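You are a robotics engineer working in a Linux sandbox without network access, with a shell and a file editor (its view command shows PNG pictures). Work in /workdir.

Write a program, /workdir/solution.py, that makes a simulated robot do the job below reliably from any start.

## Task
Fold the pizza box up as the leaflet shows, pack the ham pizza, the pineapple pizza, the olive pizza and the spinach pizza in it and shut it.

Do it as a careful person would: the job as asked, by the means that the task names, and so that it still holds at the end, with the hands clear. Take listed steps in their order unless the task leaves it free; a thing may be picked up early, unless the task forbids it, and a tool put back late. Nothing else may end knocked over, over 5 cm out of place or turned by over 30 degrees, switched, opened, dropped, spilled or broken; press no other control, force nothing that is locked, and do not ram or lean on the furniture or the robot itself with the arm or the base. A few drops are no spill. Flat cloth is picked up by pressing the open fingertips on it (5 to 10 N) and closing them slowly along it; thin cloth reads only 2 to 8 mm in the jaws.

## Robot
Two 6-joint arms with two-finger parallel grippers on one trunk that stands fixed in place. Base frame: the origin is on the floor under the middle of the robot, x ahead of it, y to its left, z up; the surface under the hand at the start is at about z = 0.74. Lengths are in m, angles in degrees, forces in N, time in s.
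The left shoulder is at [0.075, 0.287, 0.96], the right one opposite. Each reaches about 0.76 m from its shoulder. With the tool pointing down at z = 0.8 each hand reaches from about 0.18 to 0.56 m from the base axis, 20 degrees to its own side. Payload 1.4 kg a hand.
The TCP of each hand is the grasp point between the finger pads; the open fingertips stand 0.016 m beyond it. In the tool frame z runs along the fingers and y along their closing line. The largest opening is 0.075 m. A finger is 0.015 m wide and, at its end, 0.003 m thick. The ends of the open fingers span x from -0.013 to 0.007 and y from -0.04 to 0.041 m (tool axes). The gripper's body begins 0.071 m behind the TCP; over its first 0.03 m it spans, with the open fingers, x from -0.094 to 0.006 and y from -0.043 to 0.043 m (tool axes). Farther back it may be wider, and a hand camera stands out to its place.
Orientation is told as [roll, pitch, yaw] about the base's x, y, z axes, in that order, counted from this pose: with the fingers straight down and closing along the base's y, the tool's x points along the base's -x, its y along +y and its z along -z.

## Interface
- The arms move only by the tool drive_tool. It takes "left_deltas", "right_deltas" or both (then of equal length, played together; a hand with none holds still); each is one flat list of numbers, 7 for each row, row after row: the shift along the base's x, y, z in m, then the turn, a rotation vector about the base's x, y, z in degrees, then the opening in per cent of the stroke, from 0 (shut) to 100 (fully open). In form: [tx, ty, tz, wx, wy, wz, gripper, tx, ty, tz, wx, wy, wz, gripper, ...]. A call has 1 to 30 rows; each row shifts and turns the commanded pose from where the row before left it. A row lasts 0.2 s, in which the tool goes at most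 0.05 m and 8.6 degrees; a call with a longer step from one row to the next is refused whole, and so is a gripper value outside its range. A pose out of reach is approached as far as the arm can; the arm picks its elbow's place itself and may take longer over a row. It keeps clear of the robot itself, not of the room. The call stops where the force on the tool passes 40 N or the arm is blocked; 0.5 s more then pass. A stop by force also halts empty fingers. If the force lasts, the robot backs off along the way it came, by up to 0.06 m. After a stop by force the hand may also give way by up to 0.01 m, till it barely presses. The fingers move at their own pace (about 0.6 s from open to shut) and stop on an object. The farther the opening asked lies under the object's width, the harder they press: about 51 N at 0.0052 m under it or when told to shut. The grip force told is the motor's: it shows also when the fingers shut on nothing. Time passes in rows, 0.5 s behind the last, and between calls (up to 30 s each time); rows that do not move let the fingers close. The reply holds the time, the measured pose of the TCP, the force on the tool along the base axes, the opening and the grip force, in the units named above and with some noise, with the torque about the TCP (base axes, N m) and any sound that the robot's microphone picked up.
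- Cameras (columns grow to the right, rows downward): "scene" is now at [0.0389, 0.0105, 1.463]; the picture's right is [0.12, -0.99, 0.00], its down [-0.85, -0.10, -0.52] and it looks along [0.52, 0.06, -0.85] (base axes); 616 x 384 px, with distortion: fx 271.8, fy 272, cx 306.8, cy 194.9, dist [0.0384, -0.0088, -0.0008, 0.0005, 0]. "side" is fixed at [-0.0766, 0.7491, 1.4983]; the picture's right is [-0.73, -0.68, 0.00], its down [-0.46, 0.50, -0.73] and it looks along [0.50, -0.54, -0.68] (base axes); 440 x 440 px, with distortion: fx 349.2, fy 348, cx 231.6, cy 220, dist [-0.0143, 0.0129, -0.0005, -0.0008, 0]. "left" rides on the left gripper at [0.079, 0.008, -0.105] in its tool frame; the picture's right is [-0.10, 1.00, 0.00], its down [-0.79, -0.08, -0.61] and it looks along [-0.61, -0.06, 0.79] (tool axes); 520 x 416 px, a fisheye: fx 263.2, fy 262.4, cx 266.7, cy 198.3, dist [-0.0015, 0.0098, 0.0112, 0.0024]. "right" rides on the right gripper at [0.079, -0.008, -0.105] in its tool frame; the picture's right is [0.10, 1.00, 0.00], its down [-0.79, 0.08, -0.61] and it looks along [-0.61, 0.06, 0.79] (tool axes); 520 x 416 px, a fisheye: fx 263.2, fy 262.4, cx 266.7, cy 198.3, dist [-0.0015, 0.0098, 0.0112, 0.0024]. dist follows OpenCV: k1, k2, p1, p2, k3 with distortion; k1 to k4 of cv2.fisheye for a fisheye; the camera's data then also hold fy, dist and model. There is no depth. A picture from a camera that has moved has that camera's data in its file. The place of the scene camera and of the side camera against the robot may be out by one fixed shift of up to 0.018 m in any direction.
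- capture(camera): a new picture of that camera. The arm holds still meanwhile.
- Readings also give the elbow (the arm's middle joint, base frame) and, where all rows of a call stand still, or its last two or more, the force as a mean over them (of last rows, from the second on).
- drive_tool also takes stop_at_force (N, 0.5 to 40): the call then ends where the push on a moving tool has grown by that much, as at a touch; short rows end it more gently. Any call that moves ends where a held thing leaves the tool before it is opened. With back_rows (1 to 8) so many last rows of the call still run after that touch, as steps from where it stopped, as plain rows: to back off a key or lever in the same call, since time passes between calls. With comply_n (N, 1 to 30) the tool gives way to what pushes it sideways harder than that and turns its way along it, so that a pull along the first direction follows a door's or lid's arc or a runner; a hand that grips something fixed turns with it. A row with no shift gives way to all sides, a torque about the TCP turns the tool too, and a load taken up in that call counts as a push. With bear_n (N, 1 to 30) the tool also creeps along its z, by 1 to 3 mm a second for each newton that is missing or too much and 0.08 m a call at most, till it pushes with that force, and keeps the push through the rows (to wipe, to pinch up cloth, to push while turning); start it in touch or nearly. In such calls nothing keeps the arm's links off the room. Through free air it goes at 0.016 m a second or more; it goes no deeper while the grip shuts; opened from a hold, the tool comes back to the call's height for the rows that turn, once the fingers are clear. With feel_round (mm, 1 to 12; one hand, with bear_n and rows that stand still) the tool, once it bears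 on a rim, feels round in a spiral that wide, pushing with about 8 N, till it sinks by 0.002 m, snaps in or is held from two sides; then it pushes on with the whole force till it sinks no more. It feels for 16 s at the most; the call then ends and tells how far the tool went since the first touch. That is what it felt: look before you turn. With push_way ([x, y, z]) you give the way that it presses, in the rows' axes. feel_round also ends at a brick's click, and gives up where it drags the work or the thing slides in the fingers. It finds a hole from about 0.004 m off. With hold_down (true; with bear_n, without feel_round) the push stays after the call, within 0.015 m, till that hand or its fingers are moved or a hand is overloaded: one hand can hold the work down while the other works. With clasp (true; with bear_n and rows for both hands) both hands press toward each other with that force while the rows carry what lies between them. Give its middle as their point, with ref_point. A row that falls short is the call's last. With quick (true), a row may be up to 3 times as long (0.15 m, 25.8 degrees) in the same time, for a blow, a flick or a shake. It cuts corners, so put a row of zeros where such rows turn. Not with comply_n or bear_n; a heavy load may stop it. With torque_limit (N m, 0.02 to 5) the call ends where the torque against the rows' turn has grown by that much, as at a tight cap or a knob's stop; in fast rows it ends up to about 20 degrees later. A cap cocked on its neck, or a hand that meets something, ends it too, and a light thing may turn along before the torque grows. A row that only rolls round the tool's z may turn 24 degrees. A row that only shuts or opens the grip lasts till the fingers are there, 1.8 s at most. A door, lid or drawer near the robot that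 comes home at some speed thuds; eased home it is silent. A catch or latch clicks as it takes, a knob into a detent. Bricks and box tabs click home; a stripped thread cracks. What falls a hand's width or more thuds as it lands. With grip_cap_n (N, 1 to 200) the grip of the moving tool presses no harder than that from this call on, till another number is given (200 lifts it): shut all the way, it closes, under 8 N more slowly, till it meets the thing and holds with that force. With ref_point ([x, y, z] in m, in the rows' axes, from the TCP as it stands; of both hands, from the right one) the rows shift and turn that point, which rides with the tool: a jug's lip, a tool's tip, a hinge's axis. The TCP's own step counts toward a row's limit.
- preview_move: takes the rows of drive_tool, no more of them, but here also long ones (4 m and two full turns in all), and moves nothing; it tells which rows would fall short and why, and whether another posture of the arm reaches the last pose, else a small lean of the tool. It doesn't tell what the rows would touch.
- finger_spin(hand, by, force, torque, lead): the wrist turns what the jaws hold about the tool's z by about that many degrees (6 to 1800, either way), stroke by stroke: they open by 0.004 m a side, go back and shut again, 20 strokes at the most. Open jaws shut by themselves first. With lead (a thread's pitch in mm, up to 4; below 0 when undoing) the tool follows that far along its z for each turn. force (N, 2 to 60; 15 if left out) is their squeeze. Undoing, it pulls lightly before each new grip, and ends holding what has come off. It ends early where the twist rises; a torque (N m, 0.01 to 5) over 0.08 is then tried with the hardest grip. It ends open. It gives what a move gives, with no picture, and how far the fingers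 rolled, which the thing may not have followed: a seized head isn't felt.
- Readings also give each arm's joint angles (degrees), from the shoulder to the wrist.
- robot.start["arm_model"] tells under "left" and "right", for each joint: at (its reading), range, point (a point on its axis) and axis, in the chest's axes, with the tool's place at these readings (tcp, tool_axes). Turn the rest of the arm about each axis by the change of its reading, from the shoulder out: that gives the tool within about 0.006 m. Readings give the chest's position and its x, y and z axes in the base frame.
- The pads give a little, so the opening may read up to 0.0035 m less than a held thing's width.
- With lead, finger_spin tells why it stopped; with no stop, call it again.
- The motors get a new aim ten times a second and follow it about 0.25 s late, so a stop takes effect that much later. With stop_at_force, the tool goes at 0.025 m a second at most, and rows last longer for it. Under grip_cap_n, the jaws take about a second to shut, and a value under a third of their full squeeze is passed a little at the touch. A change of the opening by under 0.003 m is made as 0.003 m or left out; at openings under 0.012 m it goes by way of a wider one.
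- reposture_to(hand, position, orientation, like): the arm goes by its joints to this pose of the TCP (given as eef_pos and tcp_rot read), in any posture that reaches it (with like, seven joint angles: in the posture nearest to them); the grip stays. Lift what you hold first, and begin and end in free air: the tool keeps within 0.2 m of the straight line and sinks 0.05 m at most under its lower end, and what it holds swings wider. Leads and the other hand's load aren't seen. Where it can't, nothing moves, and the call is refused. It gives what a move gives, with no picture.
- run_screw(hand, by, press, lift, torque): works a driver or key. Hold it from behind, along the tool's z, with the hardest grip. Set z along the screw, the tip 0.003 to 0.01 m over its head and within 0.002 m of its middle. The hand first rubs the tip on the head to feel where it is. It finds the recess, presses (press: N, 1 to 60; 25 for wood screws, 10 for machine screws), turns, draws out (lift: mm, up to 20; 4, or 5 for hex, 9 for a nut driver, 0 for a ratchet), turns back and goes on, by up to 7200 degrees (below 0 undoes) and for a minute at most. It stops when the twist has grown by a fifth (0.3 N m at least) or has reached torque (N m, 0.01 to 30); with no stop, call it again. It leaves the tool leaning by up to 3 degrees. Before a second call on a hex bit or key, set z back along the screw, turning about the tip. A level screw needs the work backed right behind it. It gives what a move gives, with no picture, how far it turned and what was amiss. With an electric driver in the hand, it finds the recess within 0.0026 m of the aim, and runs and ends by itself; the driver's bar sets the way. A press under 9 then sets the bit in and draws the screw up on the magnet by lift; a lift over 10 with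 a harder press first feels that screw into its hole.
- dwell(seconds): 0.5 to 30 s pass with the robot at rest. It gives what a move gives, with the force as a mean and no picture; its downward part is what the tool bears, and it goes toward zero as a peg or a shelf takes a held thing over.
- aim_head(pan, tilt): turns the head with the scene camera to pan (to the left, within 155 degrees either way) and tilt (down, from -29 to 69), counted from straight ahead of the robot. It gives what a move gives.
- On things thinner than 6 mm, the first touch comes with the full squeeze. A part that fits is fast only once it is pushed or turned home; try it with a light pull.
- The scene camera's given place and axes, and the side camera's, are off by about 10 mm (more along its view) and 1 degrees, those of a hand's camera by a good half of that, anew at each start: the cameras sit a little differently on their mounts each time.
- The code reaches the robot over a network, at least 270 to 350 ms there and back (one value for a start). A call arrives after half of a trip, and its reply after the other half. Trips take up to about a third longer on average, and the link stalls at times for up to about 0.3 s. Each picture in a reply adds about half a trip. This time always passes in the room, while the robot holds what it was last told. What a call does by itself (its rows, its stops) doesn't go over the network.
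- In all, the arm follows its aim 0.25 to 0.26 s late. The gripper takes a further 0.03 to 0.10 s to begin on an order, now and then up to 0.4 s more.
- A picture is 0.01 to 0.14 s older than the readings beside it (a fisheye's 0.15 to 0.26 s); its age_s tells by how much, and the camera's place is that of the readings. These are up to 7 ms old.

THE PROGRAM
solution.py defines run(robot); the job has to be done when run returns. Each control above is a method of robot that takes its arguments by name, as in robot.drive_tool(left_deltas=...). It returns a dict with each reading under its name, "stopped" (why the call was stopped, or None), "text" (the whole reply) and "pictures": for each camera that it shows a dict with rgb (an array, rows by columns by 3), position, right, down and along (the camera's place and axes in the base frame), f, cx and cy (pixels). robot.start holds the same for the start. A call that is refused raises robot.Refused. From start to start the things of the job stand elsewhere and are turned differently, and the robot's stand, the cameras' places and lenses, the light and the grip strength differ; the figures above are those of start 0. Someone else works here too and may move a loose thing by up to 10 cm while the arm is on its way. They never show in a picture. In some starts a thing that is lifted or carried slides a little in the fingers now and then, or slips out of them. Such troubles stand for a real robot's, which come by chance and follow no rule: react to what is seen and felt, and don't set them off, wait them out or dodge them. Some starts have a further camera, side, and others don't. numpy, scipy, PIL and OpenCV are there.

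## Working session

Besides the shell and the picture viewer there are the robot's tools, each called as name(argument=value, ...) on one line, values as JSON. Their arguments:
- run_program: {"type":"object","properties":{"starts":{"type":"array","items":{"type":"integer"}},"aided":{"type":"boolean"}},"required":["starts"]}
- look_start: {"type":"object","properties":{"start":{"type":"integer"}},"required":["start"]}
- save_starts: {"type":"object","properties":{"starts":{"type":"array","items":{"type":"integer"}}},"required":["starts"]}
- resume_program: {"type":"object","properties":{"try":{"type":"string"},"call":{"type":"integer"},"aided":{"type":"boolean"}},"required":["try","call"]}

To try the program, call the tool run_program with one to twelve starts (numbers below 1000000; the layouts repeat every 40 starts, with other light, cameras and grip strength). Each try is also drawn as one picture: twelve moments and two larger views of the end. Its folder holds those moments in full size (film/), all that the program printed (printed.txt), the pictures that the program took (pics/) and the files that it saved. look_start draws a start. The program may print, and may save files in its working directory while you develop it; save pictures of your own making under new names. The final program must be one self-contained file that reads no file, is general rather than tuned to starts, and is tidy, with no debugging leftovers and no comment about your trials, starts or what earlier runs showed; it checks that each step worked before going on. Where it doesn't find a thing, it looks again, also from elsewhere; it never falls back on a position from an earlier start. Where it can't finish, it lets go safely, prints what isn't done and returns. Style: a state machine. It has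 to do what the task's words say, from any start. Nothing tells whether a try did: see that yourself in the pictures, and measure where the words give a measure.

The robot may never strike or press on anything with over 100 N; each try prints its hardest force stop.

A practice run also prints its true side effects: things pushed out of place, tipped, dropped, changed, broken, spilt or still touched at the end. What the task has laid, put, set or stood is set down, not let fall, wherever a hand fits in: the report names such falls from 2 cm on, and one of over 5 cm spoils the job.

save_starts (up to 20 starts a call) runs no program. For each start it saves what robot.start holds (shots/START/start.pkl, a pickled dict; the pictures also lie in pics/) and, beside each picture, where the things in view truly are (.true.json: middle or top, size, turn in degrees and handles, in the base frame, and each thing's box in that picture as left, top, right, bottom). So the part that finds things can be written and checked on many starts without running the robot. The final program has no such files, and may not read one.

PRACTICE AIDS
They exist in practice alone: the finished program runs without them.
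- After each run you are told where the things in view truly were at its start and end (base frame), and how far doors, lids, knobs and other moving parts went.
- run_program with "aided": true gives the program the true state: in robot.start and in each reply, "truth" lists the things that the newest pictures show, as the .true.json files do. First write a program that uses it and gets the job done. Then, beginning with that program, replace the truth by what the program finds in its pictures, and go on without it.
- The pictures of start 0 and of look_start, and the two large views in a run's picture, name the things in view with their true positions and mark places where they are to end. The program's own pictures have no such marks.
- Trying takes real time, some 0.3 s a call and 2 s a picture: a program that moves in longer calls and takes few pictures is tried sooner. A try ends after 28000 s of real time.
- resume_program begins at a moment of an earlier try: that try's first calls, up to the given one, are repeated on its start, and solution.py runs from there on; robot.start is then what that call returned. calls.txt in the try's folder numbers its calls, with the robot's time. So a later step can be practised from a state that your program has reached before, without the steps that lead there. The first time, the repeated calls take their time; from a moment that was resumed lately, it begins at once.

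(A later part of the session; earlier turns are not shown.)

run_program(starts=[0,4,18,26], aided=true)

```text
start 0: the program ran to its end; ended at 188 s after 94 calls; force stops 0; side effects: none; picture: runs/067_start0/film.png
truly, at the start (base frame, m): pizza box middle [0.373, 0.142, 0.741], turned -92.0 degrees; ham pizza middle [0.41, -0.065, 0.759], turned 70.0 degrees; pizza box inside top [0.374, 0.142, 0.743], turned -92.0 degrees; pineapple pizza middle [0.379, -0.15, 0.759], turned 140.0 degrees; olive pizza middle [0.494, -0.096, 0.759], turned -150.0 degrees; spinach pizza middle [0.463, -0.181, 0.759], turned -80.0 degrees; small beech board middle [0.437, -0.123, 0.745], turned 70.0 degrees; pizza box right front ear middle [0.254, 0.028, 0.741], turned to -0.0 degrees (shut 90.0, open 0.0); pizza box front wall middle [0.26, 0.146, 0.741], turned to -0.0 degrees (shut 90.0, open 0.0); pizza box wall top middle [0.232, 0.147, 0.741], turned to -0.0 degrees (shut 90.0, open 0.0); pizza box inner wall middle [0.205, 0.148, 0.741], turned to 0.0 degrees (shut 90.0, open 0.0); pizza box right side middle [0.369, 0.024, 0.741], turned to 0.0 degrees (shut 90.0, open 0.0); pizza box left front ear middle [0.262, 0.264, 0.741], turned to -0.0 degrees (shut 90.0, open 0.0); pizza box left side middle [0.376, 0.261, 0.741], turned to 0.0 degrees (shut 90.0, open 0.0); napkin middle [0.536, -0.398, 0.759], its own corners [[0.519, -0.476, 0.741], [0.457, -0.378, 0.741], [0.627, -0.301, 0.741], [0.66, -0.479, 0.741]], 32% lying open; pizza box right back ear middle [0.482, 0.021, 0.741], turned to 0.0 degrees (shut 90.0, open 0.0)
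truly, at the end (base frame, m): pizza box middle [0.373, 0.15, 0.741], turned -92.0 degrees; ham pizza middle [0.41, -0.065, 0.759], turned 70.0 degrees; pizza box inside top [0.375, 0.15, 0.743], turned -92.0 degrees; pineapple pizza middle [0.379, -0.15, 0.759], turned 140.0 degrees; olive pizza middle [0.494, -0.096, 0.759], turned -150.0 degrees; spinach pizza middle [0.463, -0.181, 0.759], turned -80.0 degrees; pizza box left front ear middle [0.263, 0.263, 0.761], turned to 0.0 degrees (shut 90.0, open 0.0); pizza box left side middle [0.377, 0.258, 0.761], turned to 53.4 degrees (shut 90.0, open 0.0); napkin middle [0.536, -0.398, 0.759], its own corners [[0.519, -0.476, 0.741], [0.457, -0.378, 0.741], [0.627, -0.301, 0.741], [0.66, -0.479, 0.741]], 32% lying open; pizza box wall top middle [0.233, 0.156, 0.742], turned to -0.0 degrees (shut 90.0, open 0.0); pizza box inner wall middle [0.206, 0.157, 0.742], turned to -0.0 degrees (shut 90.0, open 0.0); pizza box front wall middle [0.26, 0.154, 0.742], turned to 0.0 degrees (shut 90.0, open 0.0); pizza box left back ear middle [0.49, 0.254, 0.761], turned to 0.0 degrees (shut 90.0, open 0.0); box leaflet middle [0.638, 0.548, 0.873], turned -75.0 degrees
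truly, parts that move: pizza box right front ear turns from 90 (shut) to 0 (open) degrees: -0 at the start, -0 to -0 on the way, 0 at the end; pizza box front wall turns from 90 (shut) to 0 (open) degrees: -0 at the start, -0 to -0 on the way, 0 at the end; pizza box wall top turns from 90 (shut) to 0 (open) degrees: -0 at the start, -0 to -0 on the way, -0 at the end; pizza box inner wall turns from 90 (shut) to 0 (open) degrees: 0 at the start, 0 to 0 on the way, -0 at the end; pizza box right side turns from 90 (shut) to 0 (open) degrees: 0 at the start, 0 to 0 on the way, 0 at the end; pizza box left front ear turns from 90 (shut) to 0 (open) degrees: -0 at the start, -0 to -0 on the way, 0 at the end; pizza box left side turns from 90 (shut) to 0 (open) degrees: 0 at the start, 0 to 105.6 on the way, 53.4 at the end; pizza box right back ear turns from 90 (shut) to 0 (open) degrees: 0 at the start, 0 to 0 on the way, 0 at the end
SURVEY 43s [373 142 -2] 
Setback in raising the side walls: the left side does not stay up
  at call 91 ls=53

start 4: the program ran to its end; ended at 197 s after 94 calls; force stops 0; side effects: none; picture: runs/067_start4/film.png
truly, at the start (base frame, m): pizza box middle [0.371, 0.069, 0.741], turned -98.0 degrees; ham pizza middle [0.463, -0.282, 0.759], turned -96.0 degrees; pizza box inside top [0.373, 0.069, 0.743], turned -98.0 degrees; pineapple pizza middle [0.472, -0.192, 0.759], turned -26.0 degrees; olive pizza middle [0.374, -0.273, 0.759], turned 44.0 degrees; spinach pizza middle [0.382, -0.184, 0.759], turned 114.0 degrees; pizza box front wall middle [0.259, 0.086, 0.741], turned to -0.0 degrees (shut 90.0, open 0.0); small beech board middle [0.423, -0.233, 0.745], turned -96.0 degrees; pizza box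 wall top middle [0.232, 0.09, 0.741], turned to -0.0 degrees (shut 90.0, open 0.0); pizza box inner wall middle [0.205, 0.094, 0.741], turned to -0.0 degrees (shut 90.0, open 0.0); pizza box left side middle [0.389, 0.186, 0.741], turned to 0.0 degrees (shut 90.0, open 0.0); pizza box left front ear middle [0.275, 0.203, 0.741], turned to -0.0 degrees (shut 90.0, open 0.0); pizza box right side middle [0.354, -0.047, 0.741], turned to 0.0 degrees (shut 90.0, open 0.0); pizza box right front ear middle [0.24, -0.03, 0.741], turned to -0.0 degrees (shut 90.0, open 0.0); pizza box back wall middle [0.483, 0.053, 0.741], turned to -0.0 degrees (shut 90.0, open 0.0); pizza box left back ear middle [0.5, 0.169, 0.741], turned to 0.0 degrees (shut 90.0, open 0.0)
truly, at the end (base frame, m): pizza box middle [0.371, 0.081, 0.741], turned -100.0 degrees; ham pizza middle [0.463, -0.282, 0.759], turned -96.0 degrees; pizza box inside top [0.373, 0.08, 0.743], turned -100.0 degrees; pineapple pizza middle [0.472, -0.192, 0.759], turned -26.0 degrees; olive pizza middle [0.374, -0.273, 0.759], turned 44.0 degrees; spinach pizza middle [0.382, -0.184, 0.759], turned 114.0 degrees; pizza box left front ear middle [0.276, 0.207, 0.761], turned to 0.0 degrees (shut 90.0, open 0.0); pizza box left side middle [0.389, 0.188, 0.761], turned to 52.8 degrees (shut 90.0, open 0.0); small beech board middle [0.423, -0.233, 0.745], turned -96.0 degrees; box leaflet middle [0.638, 0.455, 0.873], turned -81.0 degrees; napkin middle [0.586, -0.498, 0.759], its own corners [[0.569, -0.576, 0.741], [0.507, -0.478, 0.741], [0.677, -0.401, 0.741], [0.71, -0.579, 0.741]], 32% lying open; pizza box inner wall middle [0.206, 0.109, 0.742], turned to -0.0 degrees (shut 90.0, open 0.0); pizza box wall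 top middle [0.232, 0.104, 0.742], turned to -0.0 degrees (shut 90.0, open 0.0); pizza box front wall middle [0.259, 0.1, 0.742], turned to 0.0 degrees (shut 90.0, open 0.0); pizza box left back ear middle [0.5, 0.168, 0.761], turned to 0.0 degrees (shut 90.0, open 0.0)
truly, parts that move: pizza box front wall turns from 90 (shut) to 0 (open) degrees: -0 at the start, -0 to 0.2 on the way, 0 at the end; pizza box wall top turns from 90 (shut) to 0 (open) degrees: -0 at the start, -0 to -0 on the way, -0 at the end; pizza box inner wall turns from 90 (shut) to 0 (open) degrees: -0 at the start, -0 to -0 on the way, -0 at the end; pizza box left side turns from 90 (shut) to 0 (open) degrees: 0 at the start, 0 to 103.1 on the way, 52.8 at the end; pizza box left front ear turns from 90 (shut) to 0 (open) degrees: -0 at the start, -0 to -0 on the way, 0 at the end; pizza box right side turns from 90 (shut) to 0 (open) degrees: 0 at the start, 0 to 0.1 on the way, 0.1 at the end; pizza box right front ear turns from 90 (shut) to 0 (open) degrees: -0 at the start, -0 to 0.1 on the way, 0.1 at the end; pizza box back wall turns from 90 (shut) to 0 (open) degrees: -0 at the start, -0 to 0.1 on the way, 0 at the end
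SURVEY 47s [371 69 -8] 
Setback in raising the side walls: the left side does not stay up
  at call 91 ls=53

start 18: the program ran to its end; ended at 118 s after 58 calls; force stops 1, the hardest at 40 N; side effects: none; picture: runs/067_start18/film.png
truly, at the start (base frame, m): pizza box middle [0.393, 0.075, 0.741], turned -92.0 degrees; ham pizza middle [0.483, -0.153, 0.759], turned -2.0 degrees; pizza box inside top [0.395, 0.075, 0.743], turned -92.0 degrees; pineapple pizza middle [0.394, -0.15, 0.759], turned 68.0 degrees; olive pizza middle [0.48, -0.242, 0.759], turned 138.0 degrees; spinach pizza middle [0.391, -0.239, 0.759], turned -152.0 degrees; pizza box wall top middle [0.252, 0.079, 0.741], turned to -0.0 degrees (shut 90.0, open 0.0); pizza box front wall middle [0.28, 0.078, 0.741], turned to -0.0 degrees (shut 90.0, open 0.0); pizza box inner wall middle [0.225, 0.08, 0.741], turned to 0.0 degrees (shut 90.0, open 0.0); pizza box right front ear middle [0.275, -0.04, 0.741], turned to -0.0 degrees (shut 90.0, open 0.0); small beech board middle [0.437, -0.196, 0.745], turned -2.0 degrees; pizza box left front ear middle [0.281, 0.196, 0.741], turned to -0.0 degrees (shut 90.0, open 0.0); pizza box right side middle [0.39, -0.043, 0.741], turned to 0.0 degrees (shut 90.0, open 0.0); pizza box left side middle [0.396, 0.193, 0.741], turned to 0.0 degrees (shut 90.0, open 0.0); pizza box back wall middle [0.506, 0.072, 0.741], turned to -0.0 degrees (shut 90.0, open 0.0); pizza box right back ear middle [0.502, -0.046, 0.741], turned to 0.0 degrees (shut 90.0, open 0.0)
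truly, at the end (base frame, m): pizza box middle [0.392, 0.08, 0.741], turned -92.0 degrees; ham pizza middle [0.483, -0.153, 0.759], turned -2.0 degrees; pizza box inside top [0.394, 0.08, 0.743], turned -92.0 degrees; pineapple pizza middle [0.394, -0.15, 0.759], turned 68.0 degrees; olive pizza middle [0.48, -0.242, 0.759], turned 138.0 degrees; spinach pizza middle [0.391, -0.239, 0.759], turned -152.0 degrees; box leaflet middle [0.513, 0.438, 0.873], turned -96.0 degrees; pizza box left front ear middle [0.282, 0.199, 0.755], turned to 0.0 degrees (shut 90.0, open 0.0); napkin middle [0.536, -0.498, 0.759], its own corners [[0.519, -0.576, 0.741], [0.457, -0.478, 0.741], [0.627, -0.401, 0.741], [0.66, -0.579, 0.741]], 32% lying open; pizza box left side middle [0.397, 0.194, 0.755], turned to 34.2 degrees (shut 90.0, open 0.0); small beech board middle [0.437, -0.196, 0.745], turned -2.0 degrees
truly, parts that move: pizza box wall top turns from 90 (shut) to 0 (open) degrees: -0 at the start, -0 to -0 on the way, -0 at the end; pizza box front wall turns from 90 (shut) to 0 (open) degrees: -0 at the start, -0 to 0.1 on the way, 0.1 at the end; pizza box inner wall turns from 90 (shut) to 0 (open) degrees: 0 at the start, 0 to 0 on the way, -0 at the end; pizza box right front ear turns from 90 (shut) to 0 (open) degrees: -0 at the start, -0 to -0 on the way, 0 at the end; pizza box left front ear turns from 90 (shut) to 0 (open) degrees: -0 at the start, -0 to -0 on the way, 0 at the end; pizza box right side turns from 90 (shut) to 0 (open) degrees: 0 at the start, 0 to 0 on the way, 0 at the end; pizza box left side turns from 90 (shut) to 0 (open) degrees: 0 at the start, 0 to 71.3 on the way, 34.2 at the end; pizza box back wall turns from 90 (shut) to 0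 (open) degrees: -0 at the start, -0 to 0.1 on the way, 0 at the end
SURVEY 45s [393 75 -2] 
Setback in raising the side walls: stopped in row 2 (left hand): the force on the tool passed its limit at 40 N (the readings are from after the stop); the commanded pose is now the measured one
  at call 55 ls=36

start 26: the program ran to its end; ended at 325 s after 147 calls; force stops 0; side effects: none; picture: runs/067_start26/film.png
truly, at the start (base frame, m): pizza box middle [0.379, 0.2, 0.741], turned -106.0 degrees; ham pizza middle [0.477, -0.109, 0.759], turned 102.0 degrees; pizza box inside top [0.381, 0.199, 0.743], turned -106.0 degrees; pineapple pizza middle [0.495, -0.197, 0.759], turned 172.0 degrees; olive pizza middle [0.565, -0.091, 0.759], turned -118.0 degrees; spinach pizza middle [0.583, -0.179, 0.759], turned -48.0 degrees; pizza box right side middle [0.347, 0.086, 0.741], turned to 0.0 degrees (shut 90.0, open 0.0); pizza box right front ear middle [0.237, 0.118, 0.741], turned to -0.0 degrees (shut 90.0, open 0.0); pizza box front wall middle [0.27, 0.231, 0.741], turned to -0.0 degrees (shut 90.0, open 0.0); pizza box wall top middle [0.244, 0.238, 0.741], turned to -0.0 degrees (shut 90.0, open 0.0); pizza box inner wall middle [0.218, 0.245, 0.741], turned to -0.0 degrees (shut 90.0, open 0.0); pizza box right back ear middle [0.456, 0.056, 0.741], turned to 0.0 degrees (shut 90.0, open 0.0); pizza box back wall middle [0.488, 0.169, 0.741], turned to -0.0 degrees (shut 90.0, open 0.0); pizza box left side middle [0.411, 0.314, 0.741], turned to 0.0 degrees (shut 90.0, open 0.0); pizza box left front ear middle [0.301, 0.345, 0.741], turned to -0.0 degrees (shut 90.0, open 0.0); pizza box left back ear middle [0.52, 0.283,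 0.741], turned to 0.0 degrees (shut 90.0, open 0.0)
truly, at the end (base frame, m): pizza box middle [0.383, 0.202, 0.741], turned -106.0 degrees; ham pizza middle [0.477, -0.109, 0.759], turned 102.0 degrees; pizza box inside top [0.385, 0.202, 0.743], turned -106.0 degrees; pineapple pizza middle [0.495, -0.197, 0.759], turned 172.0 degrees; olive pizza middle [0.565, -0.091, 0.759], turned -118.0 degrees; spinach pizza middle [0.583, -0.179, 0.759], turned -48.0 degrees; pizza box left front ear middle [0.299, 0.327, 0.765], turned to -1.9 degrees (shut 90.0, open 0.0); pizza box left side middle [0.409, 0.295, 0.766], turned to 84.0 degrees (shut 90.0, open 0.0); pizza box inner wall middle [0.222, 0.247, 0.742], turned to -0.0 degrees (shut 90.0, open 0.0); pizza box wall top middle [0.248, 0.24, 0.742], turned to -0.0 degrees (shut 90.0, open 0.0); pizza box front wall middle [0.274, 0.233, 0.742], turned to 0.1 degrees (shut 90.0, open 0.0); pizza box right front ear middle [0.246, 0.136, 0.765], turned to -12.0 degrees (shut 90.0, open 0.0); pizza box left back ear middle [0.518, 0.266, 0.765], turned to -2.2 degrees (shut 90.0, open 0.0); pizza box right side middle [0.358, 0.111, 0.766], turned to 88.5 degrees (shut 90.0, open 0.0)
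truly, parts that move: pizza box right side turns from 90 (shut) to 0 (open) degrees: 0 at the start, 0 to 148.5 on the way, 88.5 at the end; pizza box right front ear turns from 90 (shut) to 0 (open) degrees: -0 at the start, -29.2 to 0.1 on the way, -12 at the end; pizza box front wall turns from 90 (shut) to 0 (open) degrees: -0 at the start, -0 to 0.3 on the way, 0.1 at the end; pizza box wall top turns from 90 (shut) to 0 (open) degrees: -0 at the start, -0 to -0 on the way, -0 at the end; pizza box inner wall turns from 90 (shut) to 0 (open) degrees: -0 at the start, -0 to -0 on the way, -0 at the end; pizza box right back ear turns from 90 (shut) to 0 (open) degrees: 0 at the start, -29.8 to 0.1 on the way, -12.4 at the end; pizza box back wall turns from 90 (shut) to 0 (open) degrees: -0 at the start, -0 to 0.1 on the way, 0 at the end; pizza box left side turns from 90 (shut) to 0 (open) degrees: 0 at the start, 0 to 143 on the way, 84 at the end
SURVEY 41s [379 200 -16] 
Setback in raising the side walls: the right side does not stay up
  at call 144 ls=84 rs=88 lfe=-2 rfe=-12 lbe=-2 rbe=-12
```

```bash
cd /workdir; head -62 runs/067_start0/dev.txt | cut -c1-150; echo; sed -n '20,200p' runs/067_start18/dev.txt | cut -c1-150 | head -30
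```

```text
1 go L[-146 315 237] e[-2 2 -3] F[3 5 4] w75/0 | 373 142 -2 
2 go R[-112 -608 240] e[0 -2 0] F[-6 3 -2] w75/0 |  
5 SEE 5 scene  sh 0.96 err [ 7.9 14.4 -0.7]  0.3s
6 go L[47 44 148] e[0 0 -2] F[8 -4 2] w75/0 |  
9 go L[26 15 113] e[-2 0 -2] F[-2 1 -2] w75/0 |  
12 go L[6 14 114] e[-1 -1 -1] F[8 -6 1] w75/0 |  
15 go L[96 15 116] e[-1 2 -4] F[-6 3 -1] w75/0 |  
18 go L[5 -4 118] e[-2 1 -2] F[-6 1 1] w75/0 |  
21 go L[6 16 112] e[-2 2 -3] F[-1 1 -3] w75/0 |  
23 SEE 8 left  sh 0.90 err [ 3.6  5.7 -0.8]  0.3s
23 SEE 11 left  sh 0.94 err [ 5.1  5.3 -0.9]  0.2s
23 SEE 14 left  sh 0.93 err [ 4.1  2.4 -0.1]  0.1s
23 SEE 17 left  sh 0.96 err [ 3.7  2.6 -0.1]  0.1s
23 SEE 20 left  sh 0.93 err [ 3.7  2.9 -0.1]  0.1s
23 SEE 23 left  sh 0.91 err [3.6 2.5 0. ]  0.1s
23 offset left [ 0.  -0.3  0.2 -0.5  1.2  0.8] [-2.3  1.1  4.5  0.3 -0.8  0.3]
23 == SURVEY 43s [373 142 -2] 
24 CHECKPOINT SIDES
24 ARRANGE Flap left side 0 room 33
25 go L[-8 35 93] e[-1 0 -2] F[6 -2 1] w75/0 |  
27 SEE 27 left left side sh 0.95 1.00 a=-1 err [ 2.7  1.7 -0.2]  0.1s
28 go L[-10 82 49] e[-3 2 -2] F[-1 0 -2] w75/0 |  
29 do L[-10 81 18] e[-3 1 -3] F[0 0 -2] w75/0 |  
30 do L[-10 103 2] e[-3 -3 0] F[-3 0 -18] w75/0 |  
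31 do L[-10 83 3] e[-3 5 0] F[2 -6 -23] w54/9 | 373 144 -2 ls=38
32 do L[0 78 82] e[7 -1 2] F[2 0 3] w75/0 |  ls=14
33 go L[-8 32 92] e[-1 -1 -3] F[7 -3 0] w75/0 |  
35 SEE 35 left left side sh 0.96 1.00 a=16 err [2.8 1.8 0. ]  0.8s
36 go L[-12 78 62] e[-5 5 -4] F[-3 0 -1] w75/0 |  
37 do L[-11 78 33] e[-4 5 -2] F[1 0 -2] w75/0 |  
38 do L[-9 68 1] e[-2 -5 -2] F[-4 -4 -17] w74/0 |  
39 do L[-8 64 3] e[-1 -9 0] F[1 -6 -26] w55/7 |  ls=82
40 do L[-3 69 82] e[4 -3 2] F[1 2 3] w73/0 |  ls=40
41 go L[-9 34 94] e[-2 0 -1] F[8 -3 0] w73/0 |  
43 SEE 43 left left side sh 0.98 0.98 a=10 err [2.6 0.3 0.1] ls-29 1.3s
44 go L[-9 79 57] e[-2 6 -4] F[-1 -1 -1] w73/0 |  
45 do L[-10 79 29] e[-3 6 -1] F[-2 1 -2] w73/0 |  
46 do L[-10 71 1] e[-3 -2 -2] F[-4 -4 -18] w73/0 |  
47 do L[-10 65 3] e[-2 -7 0] F[4 -7 -25] w38/0 |  ls=106
48 do L[0 68 79] e[8 -6 -1] F[1 1 2] w75/0 | 373 142 -2 ls=53
49 go L[-9 31 94] e[-2 -2 -1] F[6 -2 0] w75/0 |  
51 SEE 51 left left side sh 0.92 0.93 a=-1 err [2.7 0.9 0.1] ls-54 1.1s
52 go L[-8 80 49] e[-1 1 -2] F[-1 1 -2] w75/0 |  
53 do L[-10 79 19] e[-2 0 -2] F[0 1 -2] w75/0 |  
54 do L[-11 104 2] e[-3 0 1] F[-3 0 -18] w75/0 |  
55 do L[-10 81 3] e[-2 4 0] F[2 -5 -22] w34/0 | 373 144 -2 ls=86
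56 do L[1 78 81] e[8 1 1] F[1 1 3] w74/0 |  ls=53
57 go L[-10 31 94] e[-3 -1 -1] F[7 -2 0] w74/0 |  
59 SEE 59 left left side sh 0.92 0.93 a=-1 err [2.7 0.1 0.1] ls-55 0.8s
60 go L[-12 81 50] e[-4 3 0] F[-1 0 -2] w74/0 |  
61 do L[-11 81 19] e[-4 3 -2] F[-1 0 -2] w74/0 |  
62 do L[-11 102 2] e[-3 -2 1] F[-1 0 -18] w74/0 |  
63 do L[-9 79 3] e[-2 2 0] F[4 -6 -22] w38/0 |  ls=82
64 do L[1 76 81] e[8 -1 1] F[1 2 3] w74/0 |  ls=53
65 go L[-8 30 94] e[0 -2 -1] F[7 -3 0] w74/0 |  
67 SEE 67 left left side sh 0.95 0.91 a=0 err [ 3.2  0.7 -0. ] ls-53 0.8s
68 go L[-8 80 50] e[-2 1 -2] F[-1 1 -3] w74/0 |  
69 do L[-9 80 20] e[-2 1 -2] F[-1 1 -3] w74/0 |  
70 do L[-10 103 2] e[-4 -1 1] F[-3 0 -18] w73/0 |  
71 do L[-10 79 3] e[-3 3 0] F[3 -5 -21] w36/0 | 373 147 -2 ls=84
72 do L[2 77 80] e[8 0 0] F[1 1 3] w74/0 |  ls=53
73 go L[-9 30 95] e[-2 -1 0] F[6 -2 0] w74/0 |  

25 go L[-26 32 93] e[-3 0 -2] F[-6 5 1] w75/0 |  
27 SEE 27 left left side sh 0.98 0.91 a=0 err [ 7.4 -0.3  0.6]  0.2s
28 go L[-28 79 49] e[-4 1 -3] F[-6 2 2] w75/0 |  
29 do L[-29 78 18] e[-5 0 -4] F[0 1 -3] w75/0 |  
30 do L[-31 103 2] e[-7 0 0] F[-3 2 -17] w75/0 |  
31 do L[-29 76 3] e[-6 1 0] F[0 -4 -22] w36/0 | 393 78 -2 
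32 do L[-13 73 85] e[10 -1 5] F[1 1 3] w74/0 |  
33 go L[-25 26 93] e[-2 -3 -2] F[5 -4 0] w74/0 |  
35 SEE 35 left left side sh 0.94 0.91 a=0 err [ 6.4 -1.4  0.1]  1.0s
36 go L[-28 79 49] e[-5 2 -3] F[-6 3 2] w74/0 |  
37 do L[-29 78 19] e[-5 1 -3] F[-1 2 -4] w74/0 |  
38 do L[-31 103 1] e[-7 1 0] F[-1 1 -19] w74/0 |  
39 do L[-28 75 4] e[-6 1 1] F[3 -5 -23] w46/0 | 392 81 -2 ls=10
40 do L[-12 72 84] e[11 -2 4] F[1 1 4] w73/0 |  
41 go L[-25 26 93] e[-3 -2 -2] F[5 -4 0] w73/0 |  
43 SEE 43 left left side sh 0.97 0.91 a=7 err [ 7.3 -1.8 -0.3]  1.1s
44 go L[-27 75 55] e[-4 4 -3] F[-6 3 2] w73/0 |  
45 do L[-27 74 25] e[-5 3 -3] F[0 -1 -3] w73/0 |  
46 do L[-28 73 2] e[-6 2 -1] F[-3 -4 -18] w73/0 |  
47 do L[-28 66 3] e[-6 -5 0] F[4 -7 -28] w55/7 |  ls=71
48 do L[-13 67 84] e[10 -4 4] F[2 1 3] w73/0 |  ls=34
49 go L[-25 30 93] e[-2 -1 -2] F[6 -4 1] w73/0 |  
51 SEE 51 left left side sh 0.98 0.93 a=34 err [ 7.  -2.2 -0.3]  1.8s
52 go L[-26 66 77] e[-4 3 -3] F[-6 3 2] w73/0 |  
53 do L[-28 65 46] e[-5 3 -4] F[0 0 -2] w73/0 |  
54 do L[-28 64 2] e[-6 1 -1] F[-1 -4 -17] w73/0 |  
55 !! stopped in row 2 (left hand): the force on the tool passed its limit at 40 N (the readings are from after the 
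55 SETBACK
56 do L[-33 98 93] e[8 -1 1] F[0 -1 2] w75/0 |  
57 go L[-169 375 238] e[-4 1 -2] F[1 1 5] w75/0 |  
```

```bash
cd /workdir; grep -v ' go ' runs/067_start26/dev.txt | cut -c1-150 | head -100; grep -h offset runs/067*/dev.txt
```

```text
5 SEE 5 scene  sh 0.96 err [15.4  2.6 -0.4]  0.3s
23 SEE 8 left  sh 0.95 err [-0.4  2.6 -0.3]  0.3s
23 SEE 11 left  sh 0.90 err [-1.7  2.9 -0.2]  0.1s
23 SEE 14 left  sh 0.95 err [-2.3  2.8 -0. ]  0.1s
23 SEE 17 left  sh 0.95 err [-3.2  1.7  0.3]  0.1s
23 SEE 20 left  sh 0.94 err [-5.5  6.1  0.1]  0.1s
23 SEE 23 left  sh 0.96 err [-6.   6.5  0.1]  0.1s
23 offset left [-0.3 -0.2  0.3  1.7  1.5  0.2] [  9.6   1.5 -12.4   0.1   0.2  -0.4]
23 == SURVEY 41s [379 200 -16] 
24 CHECKPOINT SIDES
24 ARRANGE Flap left side 0 room 51
27 SEE 27 left left side sh 0.93 1.00 a=-1 err [-6.  5. -0.]  0.2s
29 do L[-20 79 19] e[-3 -3 -2] F[-1 0 -3] w75/0 |  
30 do L[-19 105 1] e[-2 -2 0] F[4 2 -16] w75/0 |  
31 do L[-19 80 1] e[-1 1 -2] F[0 -6 -25] w56/9 | 380 202 -16 ls=38
32 do L[-16 86 81] e[2 4 1] F[1 1 2] w73/0 | 380 199 -16 ls=14
35 SEE 35 left left side sh 0.93 1.00 a=9 err [-7.4  6.8  0.5] ls-4 0.7s
37 do L[-24 78 28] e[-5 1 -2] F[1 0 -2] w73/0 |  
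38 do L[-20 74 1] e[-1 -2 -2] F[-3 -5 -18] w73/0 |  
39 do L[-20 72 1] e[-1 -5 -2] F[5 -6 -26] w53/9 |  ls=74
40 do L[-10 79 79] e[9 2 -1] F[0 1 2] w75/0 |  ls=36
43 SEE 43 left left side sh 0.95 1.00 a=8 err [-6.9  6.3  0.4] ls-28 1.1s
45 do L[-21 77 28] e[-2 1 0] F[-1 0 -2] w75/0 |  
46 do L[-21 73 1] e[-2 -4 -2] F[-3 -5 -18] w74/0 |  
47 do L[-20 69 0] e[-1 -8 -3] F[1 -4 -24] w37/0 |  ls=103
48 do L[-15 77 78] e[4 1 -2] F[0 1 2] w74/0 |  ls=52
51 SEE 51 left left side sh 0.87 0.89 a=-4 err [-8.2  6.4  0.6] ls-56 0.9s
53 do L[-23 82 17] e[-3 0 -2] F[0 0 -2] w74/0 |  
54 do L[-23 104 1] e[-3 -3 0] F[0 0 -16] w74/0 |  
55 do L[-22 83 1] e[-2 2 -2] F[0 -4 -22] w30/0 |  ls=89
56 do L[-16 82 81] e[4 1 1] F[1 2 2] w74/0 |  ls=52
59 SEE 59 left left side sh 0.95 1.00 a=49 err [-7.8  5.4  0.3]  0.6s
61 do L[-24 59 57] e[-4 -1 -2] F[-1 -1 -2] w74/0 |  
62 do L[-21 58 1] e[-2 -1 -2] F[-3 -5 -17] w74/0 |  
63 do L[-22 55 0] e[-2 -4 -3] F[-1 -5 -25] w51/0 |  ls=90
64 do L[-21 54 1] e[-1 -6 -2] F[5 -7 -23] w36/0 |  ls=117
66 do L[-20 67 12] e[-1 8 9] F[4 -6 -22] w3/26 |  ls=143 lfe=-15 lbe=-15
67 do L[-12 61 79] e[8 2 -1] F[0 1 2] w73/0 |  ls=84 lfe=-2 lbe=-2
70 SEE 70 left left side sh 0.94 1.00 a=102 err [-8.7  4.1  0.4] ls+18 lbe+3 0.7s
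71 CHECKPOINT SIDES
71 ARRANGE Flap right side 0 room 51
74 SEE 74 left right side sh 0.83 0.92 a=1 err [-8.1  4.8  0.4] ls+20 lbe+3 0.2s
76 do L[-22 -78 22] e[-3 -2 -1] F[-1 -1 -3] w73/0 |  
77 do L[-22 -100 2] e[-4 1 0] F[-1 2 -18] w73/0 |  
78 do L[-24 -77 1] e[-4 -2 -2] F[-1 6 -24] w56/9 |  rs=39
79 do L[-13 -79 81] e[6 -1 1] F[0 -1 3] w74/0 | 382 202 -16 rs=14
82 SEE 82 left right side sh 0.84 1.00 a=22 err [-7.7  4.9  0.2] ls+19 rs+8 lbe+3 0.8s
84 do L[-23 -69 39] e[-5 -3 -2] F[0 0 -3] w74/0 |  
85 do L[-20 -65 2] e[-1 2 -1] F[-2 5 -17] w74/0 |  rs=0
86 do L[-19 -60 0] e[-1 7 -3] F[2 6 -23] w38/0 |  rs=8
87 do L[-9 -68 80] e[9 -1 0] F[1 0 2] w73/0 |  
90 SEE 90 left right side sh 0.82 0.82 a=13 err [-8.1  5.4  0.2] ls+18 rs+5 lbe+3 1.0s
92 do L[-23 -72 32] e[-4 -3 -1] F[0 0 -3] w73/0 |  
93 do L[-20 -65 1] e[-1 4 -2] F[-2 3 -17] w74/0 |  rs=0
94 do L[-20 -61 0] e[-1 7 -3] F[3 4 -24] w38/0 |  rs=8
95 do L[-11 -70 81] e[8 -2 1] F[0 -1 2] w73/0 |  
98 SEE 98 left right side sh 0.82 0.84 a=11 err [-7.7  5.3  0.2] ls+18 rs+4 lbe+3 1.1s
100 do L[-22 -73 29] e[-4 -4 -2] F[-1 0 -3] w73/0 |  
101 do L[-20 -66 2] e[-1 3 -1] F[-1 2 -17] w73/1 |  rs=0
102 do L[-20 -61 1] e[-1 7 -2] F[4 6 -23] w38/0 |  rs=7
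103 do L[-12 -70 81] e[7 -2 1] F[0 0 2] w74/0 |  
106 SEE 106 left right side sh 0.84 0.90 a=9 err [-7.6  6.2  0.2] ls+19 lbe+3 1.7s
108 do L[-22 -71 29] e[-3 -2 -1] F[0 0 -2] w74/0 |  
109 do L[-20 -66 1] e[-1 3 -2] F[-2 4 -17] w74/0 |  rs=0
110 do L[-20 -62 1] e[-1 6 -2] F[2 6 -23] w38/0 |  rs=7
111 do L[-12 -69 79] e[7 -1 -1] F[0 0 2] w74/0 |  
114 SEE 114 left right side sh 0.87 0.90 a=9 err [-7.2  5.6  0.1] ls+19 lbe+3 1.6s
116 do L[-23 -69 29] e[-5 0 -1] F[0 1 -3] w74/0 |  
117 do L[-18 -68 1] e[0 1 -2] F[-4 5 -18] w73/0 |  
118 do L[-18 -65 0] e[0 5 -3] F[4 6 -26] w58/8 |  rs=71
119 do L[-11 -72 81] e[7 -2 1] F[0 -1 3] w75/0 |  rs=34
122 SEE 122 left right side sh 0.84 0.93 a=28 err [-7.2  5.1  0.3] ls+19 rs-5 lbe+3 1.5s
124 do L[-22 -65 44] e[-4 -1 -1] F[0 1 -3] w75/0 |  
125 do L[-20 -62 1] e[-2 3 -2] F[-3 5 -18] w75/0 |  
126 do L[-19 -59 1] e[-1 5 -2] F[-1 5 -21] w52/1 |  rs=79
127 do L[-21 -59 0] e[-2 6 -3] F[4 7 -24] w32/0 |  rs=114
129 do L[-20 -71 10] e[-1 -7 7] F[2 4 -23] w3/27 |  rs=137 rfe=-5 rbe=-5
130 do L[-10 -67 79] e[9 -2 -1] F[0 -1 3] w74/0 |  rs=80 rfe=-1 rbe=-1
133 SEE 133 left right side sh 0.84 0.90 a=78 err [-8.2  5.4  0.1] ls+19 lbe+3 1.6s
135 do L[-21 -52 68] e[-2 -3 -1] F[0 0 -3] w74/0 |  
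136 do L[-23 -47 1] e[-4 3 -2] F[-1 3 -18] w74/0 |  
137 do L[-23 -44 0] e[-4 5 -3] F[-2 4 -25] w52/0 |  rs=99
138 do L[-23 -43 0] e[-4 6 -3] F[5 4 -24] w38/0 |  rs=126
140 do L[-22 -58 12] e[-3 -9 9] F[0 4 -22] w3/25 |  rs=148 rfe=-29 rbe=-30
141 do L[-13 -51 81] e[7 -2 1] F[1 -1 2] w74/0 |  rs=88 rfe=-12 rbe=-12
144 SEE 144 left right side sh 0.80 0.69 a=78 err [-6.9  5.7  0.4] ls+18 rs-10 rfe+11 lbe+3 rbe+12 0.6s
144 SETBACK
145 do L[-17 -28 185] e[4 1 1] F[0 0 3] w74/0 |  
147 CHECKPOINT SIDES
23 offset left [ 0.  -0.3  0.2 -0.5  1.2  0.8] [-2.3  1.1  4.5  0.3 -0.8  0.3]
23 offset left [-0.  -0.4  0.4 -2.2 -0.1  0. ] [-1.8 -0.6  0.6 -0.1 -0.7  0.6]
23 offset left [-0.3 -0.2  0.3  1.7  1.5  0.2] [  9.6   1.5 -12.4   0.1   0.2  -0.4]
23 offset left [0.2 0.1 0.3 1.9 2.9 1.6] [-6.2  0.8  2.3 -0.4 -0.7  0.2]
```

```bash
cd /workdir && wc -l fin/* src/dev3.py && cat build.sh && cat fin/a_base.py fin/b_box.py
```

```text
  126 fin/a_base.py
  102 fin/b_box.py
  254 fin/c_vision.py
   95 fin/d_scene.py
  183 fin/e_motion.py
  277 fin/f_moves.py
  183 fin/g_worker.py
  302 fin/h_job.py
  102 src/dev3.py
 1624 total
#!/bin/bash
# build.sh STOP_AFTER MAX_SETBACKS SPLIT   (no arguments: the final program)
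cd /workdir; cat fin/[a-h]_*.py > solution.py
if [ -n "$1" ]; then cat src/dev3.py >> solution.py; echo "STOP_AFTER, MAX_SETBACKS, SPLIT = '$1', ${2:-2}, ${3:-5}" >> solution.py; [ -f exp3.py ] && cat exp3.py >> solution.py; fi
python3 -m py_compile solution.py && wc -l solution.py
"""Fold a pizza box from its flat blank, pack four pizzas in it and shut it.

Lengths are in mm, angles in degrees, forces in N. The box frame lies on the table under the middle
of the box's floor, with u toward the lid, v to the left and z up.
"""
import re
from collections import Counter
from dataclasses import dataclass, field, replace
from enum import Enum
from itertools import groupby, product

import cv2
import numpy as np
from scipy.ndimage import gaussian_filter1d
from scipy.spatial.transform import Rotation

HANDS = ('left', 'right')
TABLE = 740.0
OPEN = 75.0
UP = np.array([0.0, 0.0, 1.0])
DOWN = np.diag([-1.0, 1.0, -1.0])
DEGREE = np.pi / 180


def sin(degrees):
    return np.sin(degrees * DEGREE)


def cos(degrees):
    return np.cos(degrees * DEGREE)


def vec(*parts):
    return np.array(parts, float)


def unit(vectors):
    return vectors / (np.linalg.norm(vectors, axis=-1, keepdims=True) + 1e-12)


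def rotation(degrees):
    return cv2.Rodrigues(np.asarray(degrees, float) * DEGREE)[0]


def turned(matrices, vectors):
    return (matrices @ vectors[..., None])[..., 0]


def turn_of(matrices):
    """Rotation vectors, in degrees."""
    sine = (matrices - np.swapaxes(matrices, -1, -2))[..., (2, 0, 1), (1, 2, 0)] / 2
    angle = np.arctan2(np.linalg.norm(sine, axis=-1), (np.trace(matrices, axis1=-2, axis2=-1) - 1) / 2)
    return unit(sine) * angle[..., None] / DEGREE


def yaw(degrees):
    return rotation((0, 0, degrees))


def pitch(degrees):
    return rotation((0, degrees, 0))


def lean(toward, degrees):
    """The turn that tips the upright toward a level direction."""
    return rotation(vec(-toward[1], toward[0], 0) * degrees)


def table_frame(x, y, heading):
    return vec(x, y, TABLE), yaw(heading)


# ---------------------------------------------------------------- the arms

JOINTS = [0, 1, 3, 4, 5, 6]
STIFFNESS = vec(80, 80, 80, 10, 10, 10) * 1000 * DEGREE ** 2
FRICTION = vec(0.3, 1.1, 0.87, 0.6, 0.6, 0.56)
SAG = vec(0, 0.12, 0.05, 0.05, 0, 0)


class Chain:
    """Kinematics of one arm, for one posture or for many at once."""

    def __init__(self, model, chest):
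        self.rest = np.array(model['at'])[JOINTS]
        self.limits = np.array(model['range'], float)[JOINTS].T
        self.points = 1000 * (np.array(model['point'])[JOINTS] + chest)
        self.axes = unit(np.array(model['axis'])[JOINTS])
        self.spins = np.cross(np.eye(3), self.axes[:, None])
        self.tcp = 1000 * (np.array(model['tcp']) + chest)
        self.tool = Rotation.from_matrix(np.array(model['tool_axes']).T).as_matrix()

    def forward(self, joints, point=np.zeros(3)):
        """Place of a point of the tool, the tool's axes, and how both move with each joint."""
        angles = (joints - self.rest)[..., None, None]
        steps = np.eye(3) + sin(angles) * self.spins + (1 - cos(angles)) * (self.spins @ self.spins)
        turn, shift = np.eye(3), np.zeros(3)
        points, axes = np.empty((2, *joints.shape, 3))
        for i in range(6):
            points[..., i, :], axes[..., i, :] = turn @ self.points[i] + shift, turn @ self.axes[i]
            turn = turn @ steps[..., i, :, :]
            shift = points[..., i, :] - turn @ self.points[i]
        tool = turn @ self.tool
        place = turn @ self.tcp + shift + turned(tool, point)
        rates = np.concatenate([np.cross(axes, place[..., None, :] - points) * DEGREE, axes], -1)
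        return place, tool, np.swapaxes(rates, -1, -2)

    def inverse(self, place, tool, joints=None, point=np.zeros(3), limits=None):
        """Joint angles for a pose, found from a guess, and by how much they miss it."""
        if joints is None:
            way, sense = place - self.points[0], self.axes[0, 2]
            swing = sense * np.arctan2(way[..., 1], way[..., 0]) / DEGREE
            roll = (swing + sense * np.arctan2(tool[..., 0, 1], tool[..., 1, 1]) / DEGREE + 180) % 360 - 180
            joints = np.stack(np.broadcast_arrays(swing, 30.0, 90.0, 60.0, 90.0, roll), -1)
        weight = vec(1, 1, 1, 1.75, 1.75, 1.75)
        for _ in range(16):
            at, axes, rates = self.forward(joints, point)
            error = np.concatenate([place - at, turn_of(tool @ np.swapaxes(axes, -1, -2))], -1) * weight
            if np.abs(error).max() < 0.05:
                break
            rates = np.swapaxes(rates * weight[:, None], -1, -2)
            step = np.linalg.solve(rates @ np.swapaxes(rates, -1, -2) + 0.01 * np.eye(6), rates @ error[..., None])[..., 0]
            joints = joints + step / np.maximum(np.abs(step).max(-1, keepdims=True) / 20, 1)
            if limits is not None:
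                joints = np.clip(joints, *limits)
        return joints, np.linalg.norm(error, axis=-1)


# ---------------------------------------------------------------- the box

CARD = 3.0


def both_sides(name, parent, outline):
    mirrored = [(u, -v) for u, v in outline]
    return {'left ' + name: (parent.format('left'), outline), 'right ' + name: (parent.format('right'), mirrored)}


# Each panel of the blank: the panel that it hangs on, and its outline, beginning with its hinge.
PANELS = {
    'floor': (None, [(-89, -94), (-89, 94), (89, 94), (89, -94)]),
    **both_sides('side', 'floor', [(-86, 94), (86, 94), (86, 142), (-86, 142)]),
    **both_sides('front ear', '{} side', [(-86, 140), (-86, 97), (-146, 97), (-146, 131), (-126, 140)]),
    **both_sides('back ear', '{} side', [(86, 140), (86, 97), (141, 97), (141, 131), (121, 140)]),
    'front wall': ('floor', [(-89, -95), (-89, 95), (-137, 95), (-137, -95)]),
    'wall top': ('front wall', [(-137, -91.5), (-137, 91.5), (-144.5, 91.5), (-144.5, -91.5)]),
    'inner wall': ('wall top', [(-144.5, -91), (-144.5, 91), (-191, 88), (-191, -88)]),
    'back wall': ('floor', [(89, -94.5), (89, 94.5), (137, 94.5), (137, -94.5)]),
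    'lid': ('back wall', [(137, -90.5), (137, 90.5), (305, 90.5), (305, -90.5)]),
    **both_sides('wing', 'lid', [(297, 90.5), (143, 90.5), (152, 107), (168, 120), (186, 130), (283, 130)]),
    'flap': ('lid', [(305, -86.5), (305, 86.5), (345.5, 74), (345.5, -74)]),
}
NAMES = list(PANELS)
SLOTS = [((-82.7, 35), (-82.7, 68)), ((-82.7, -35), (-82.7, -68))]
CUT, INSIDE, OUTSIDE, SLOT = range(4)


class Blank:
    """The panels as a hinged body, with the edges, creases and slots that pictures show of it."""

    def __init__(self):
        self.outlines = [np.array([(u, v, 0) for u, v in outline], float) for _, outline in PANELS.values()]
        self.parents = [NAMES.index(parent) if parent else 0 for parent, _ in PANELS.values()]
        self.outward = []
        for corners in self.outlines:
            normals = unit(np.cross(np.roll(corners, -1, 0) - corners, UP))
            self.outward.append(normals * np.sign(normals[0] @ (corners[0] - corners.mean(0))))
        self.carries = np.eye(len(NAMES), dtype=bool)
        for k in range(1, len(NAMES)):
            self.carries[k] |= self.carries[self.parents[k]]
        marks = [(0, SLOT, vec(*a, 0), vec(*b, 0), vec(1, 0, 0)) for a, b in SLOTS]
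        for k, corners in enumerate(self.outlines[1:], 1):
            for i, (a, b) in enumerate(zip(corners, np.roll(corners, -1, 0))):
                pieces = round(np.linalg.norm(b - a) / 28)
                kinds = (INSIDE, OUTSIDE) if i == 0 else () if self.bears_hinge(k, (a + b) / 2) else (CUT,)
                cuts = np.linspace(a, b, pieces + 1)
                marks += [(k, kind, *ends, self.outward[k][i]) for kind in kinds for ends in zip(cuts, cuts[1:])]
        self.panel, self.kind, starts, ends, self.across = map(np.array, zip(*marks))
        self.points = np.linspace(0.92 * starts + 0.08 * ends, 0.08 * starts + 0.92 * ends, 8, axis=1)

    def bears_hinge(self, k, point):
        return any(abs((point - self.outlines[j][0]) @ self.outward[j][0]) < 0.5
                   for j in range(1, len(NAMES)) if self.parents[j] == k)

    def pose(self, origin, axes, folds):
        """Turn and shift that take each panel from the blank to its place, and the hinges' points and axes."""
        turns, shifts, pivots, hinges = [axes], [origin + UP * CARD / 2], [], []
        for k in range(1, len(NAMES)):
            turn, shift = turns[self.parents[k]], shifts[self.parents[k]]
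            hinge = np.cross(UP, self.outward[k][0])
            pivots.append(turn @ self.outlines[k][0] + shift)
            hinges.append(turn @ hinge)
            turns.append(turn @ rotation(hinge * folds[k - 1]))
            shifts.append(pivots[-1] - turns[-1] @ self.outlines[k][0])
        return np.array(turns), np.array(shifts), np.array(pivots), np.array(hinges)

    def crossings(self, turns, shifts, eye, points):
        """For each panel, the share of the way from the eye to each point at which it is met, or infinity."""
        shares = []
        for turn, shift, corners, normals in zip(turns, shifts, self.outlines, self.outward):
            start, way = (eye - shift) @ turn, (points - eye) @ turn
            share = -start[2] / (way[..., 2] + 1e-9)
            inside = ((start + share[..., None] * way) @ normals.T < (corners * normals).sum(1) + 0.5).all(-1)
            shares.append(np.where(inside & (share > 0), share, np.inf))
        return np.array(shares)

    def marks(self, turns, shifts, eye):
        """Points along each mark, the way across it, whether the eye sees them, and how the mark looks."""
        turn, above = turns[self.panel], turns[np.array(self.parents)[self.panel], :, 2]
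        points = np.einsum('mij,mkj->mki', turn, self.points) + shifts[self.panel, None]
        face, across, to_eye = turn[:, :, 2], np.einsum('mij,mj->mi', turn, self.across), eye - points.mean(1)
        bend = (face * above).sum(1)
        corner = (face + above) / np.maximum(1 + bend, 0.6)[:, None]
        near_face = face * (np.sign((face * to_eye).sum(1)) * ((across * to_eye).sum(1) < 0))[:, None]
        kind = self.kind[:, None]
        points += CARD / 2 * np.select([kind == CUT, kind == INSIDE, kind == OUTSIDE], [near_face, corner, -corner], 0.5 * face)[:, None]
        shares = self.crossings(turns, shifts, eye, points)
        own = np.nonzero(self.kind == CUT)[0]
        shares[self.panel[own], own] = np.inf
        seen = shares.min(0) > 0.998
        seen[(self.kind == OUTSIDE) & (bend > 0.8) & (face[:, 2] > 0.5)] = False
        alone = np.isinf(self.crossings(turns, shifts, eye, points.mean(1) + 6 * across).min(0))
        on_wood = (self.kind == CUT) & alone & (np.abs(face[:, 2]) > 0.7)
        faint = (self.kind == INSIDE) & (bend > 0.9)
        return points, across, seen, on_wood, faint


BLANK = Blank()
```

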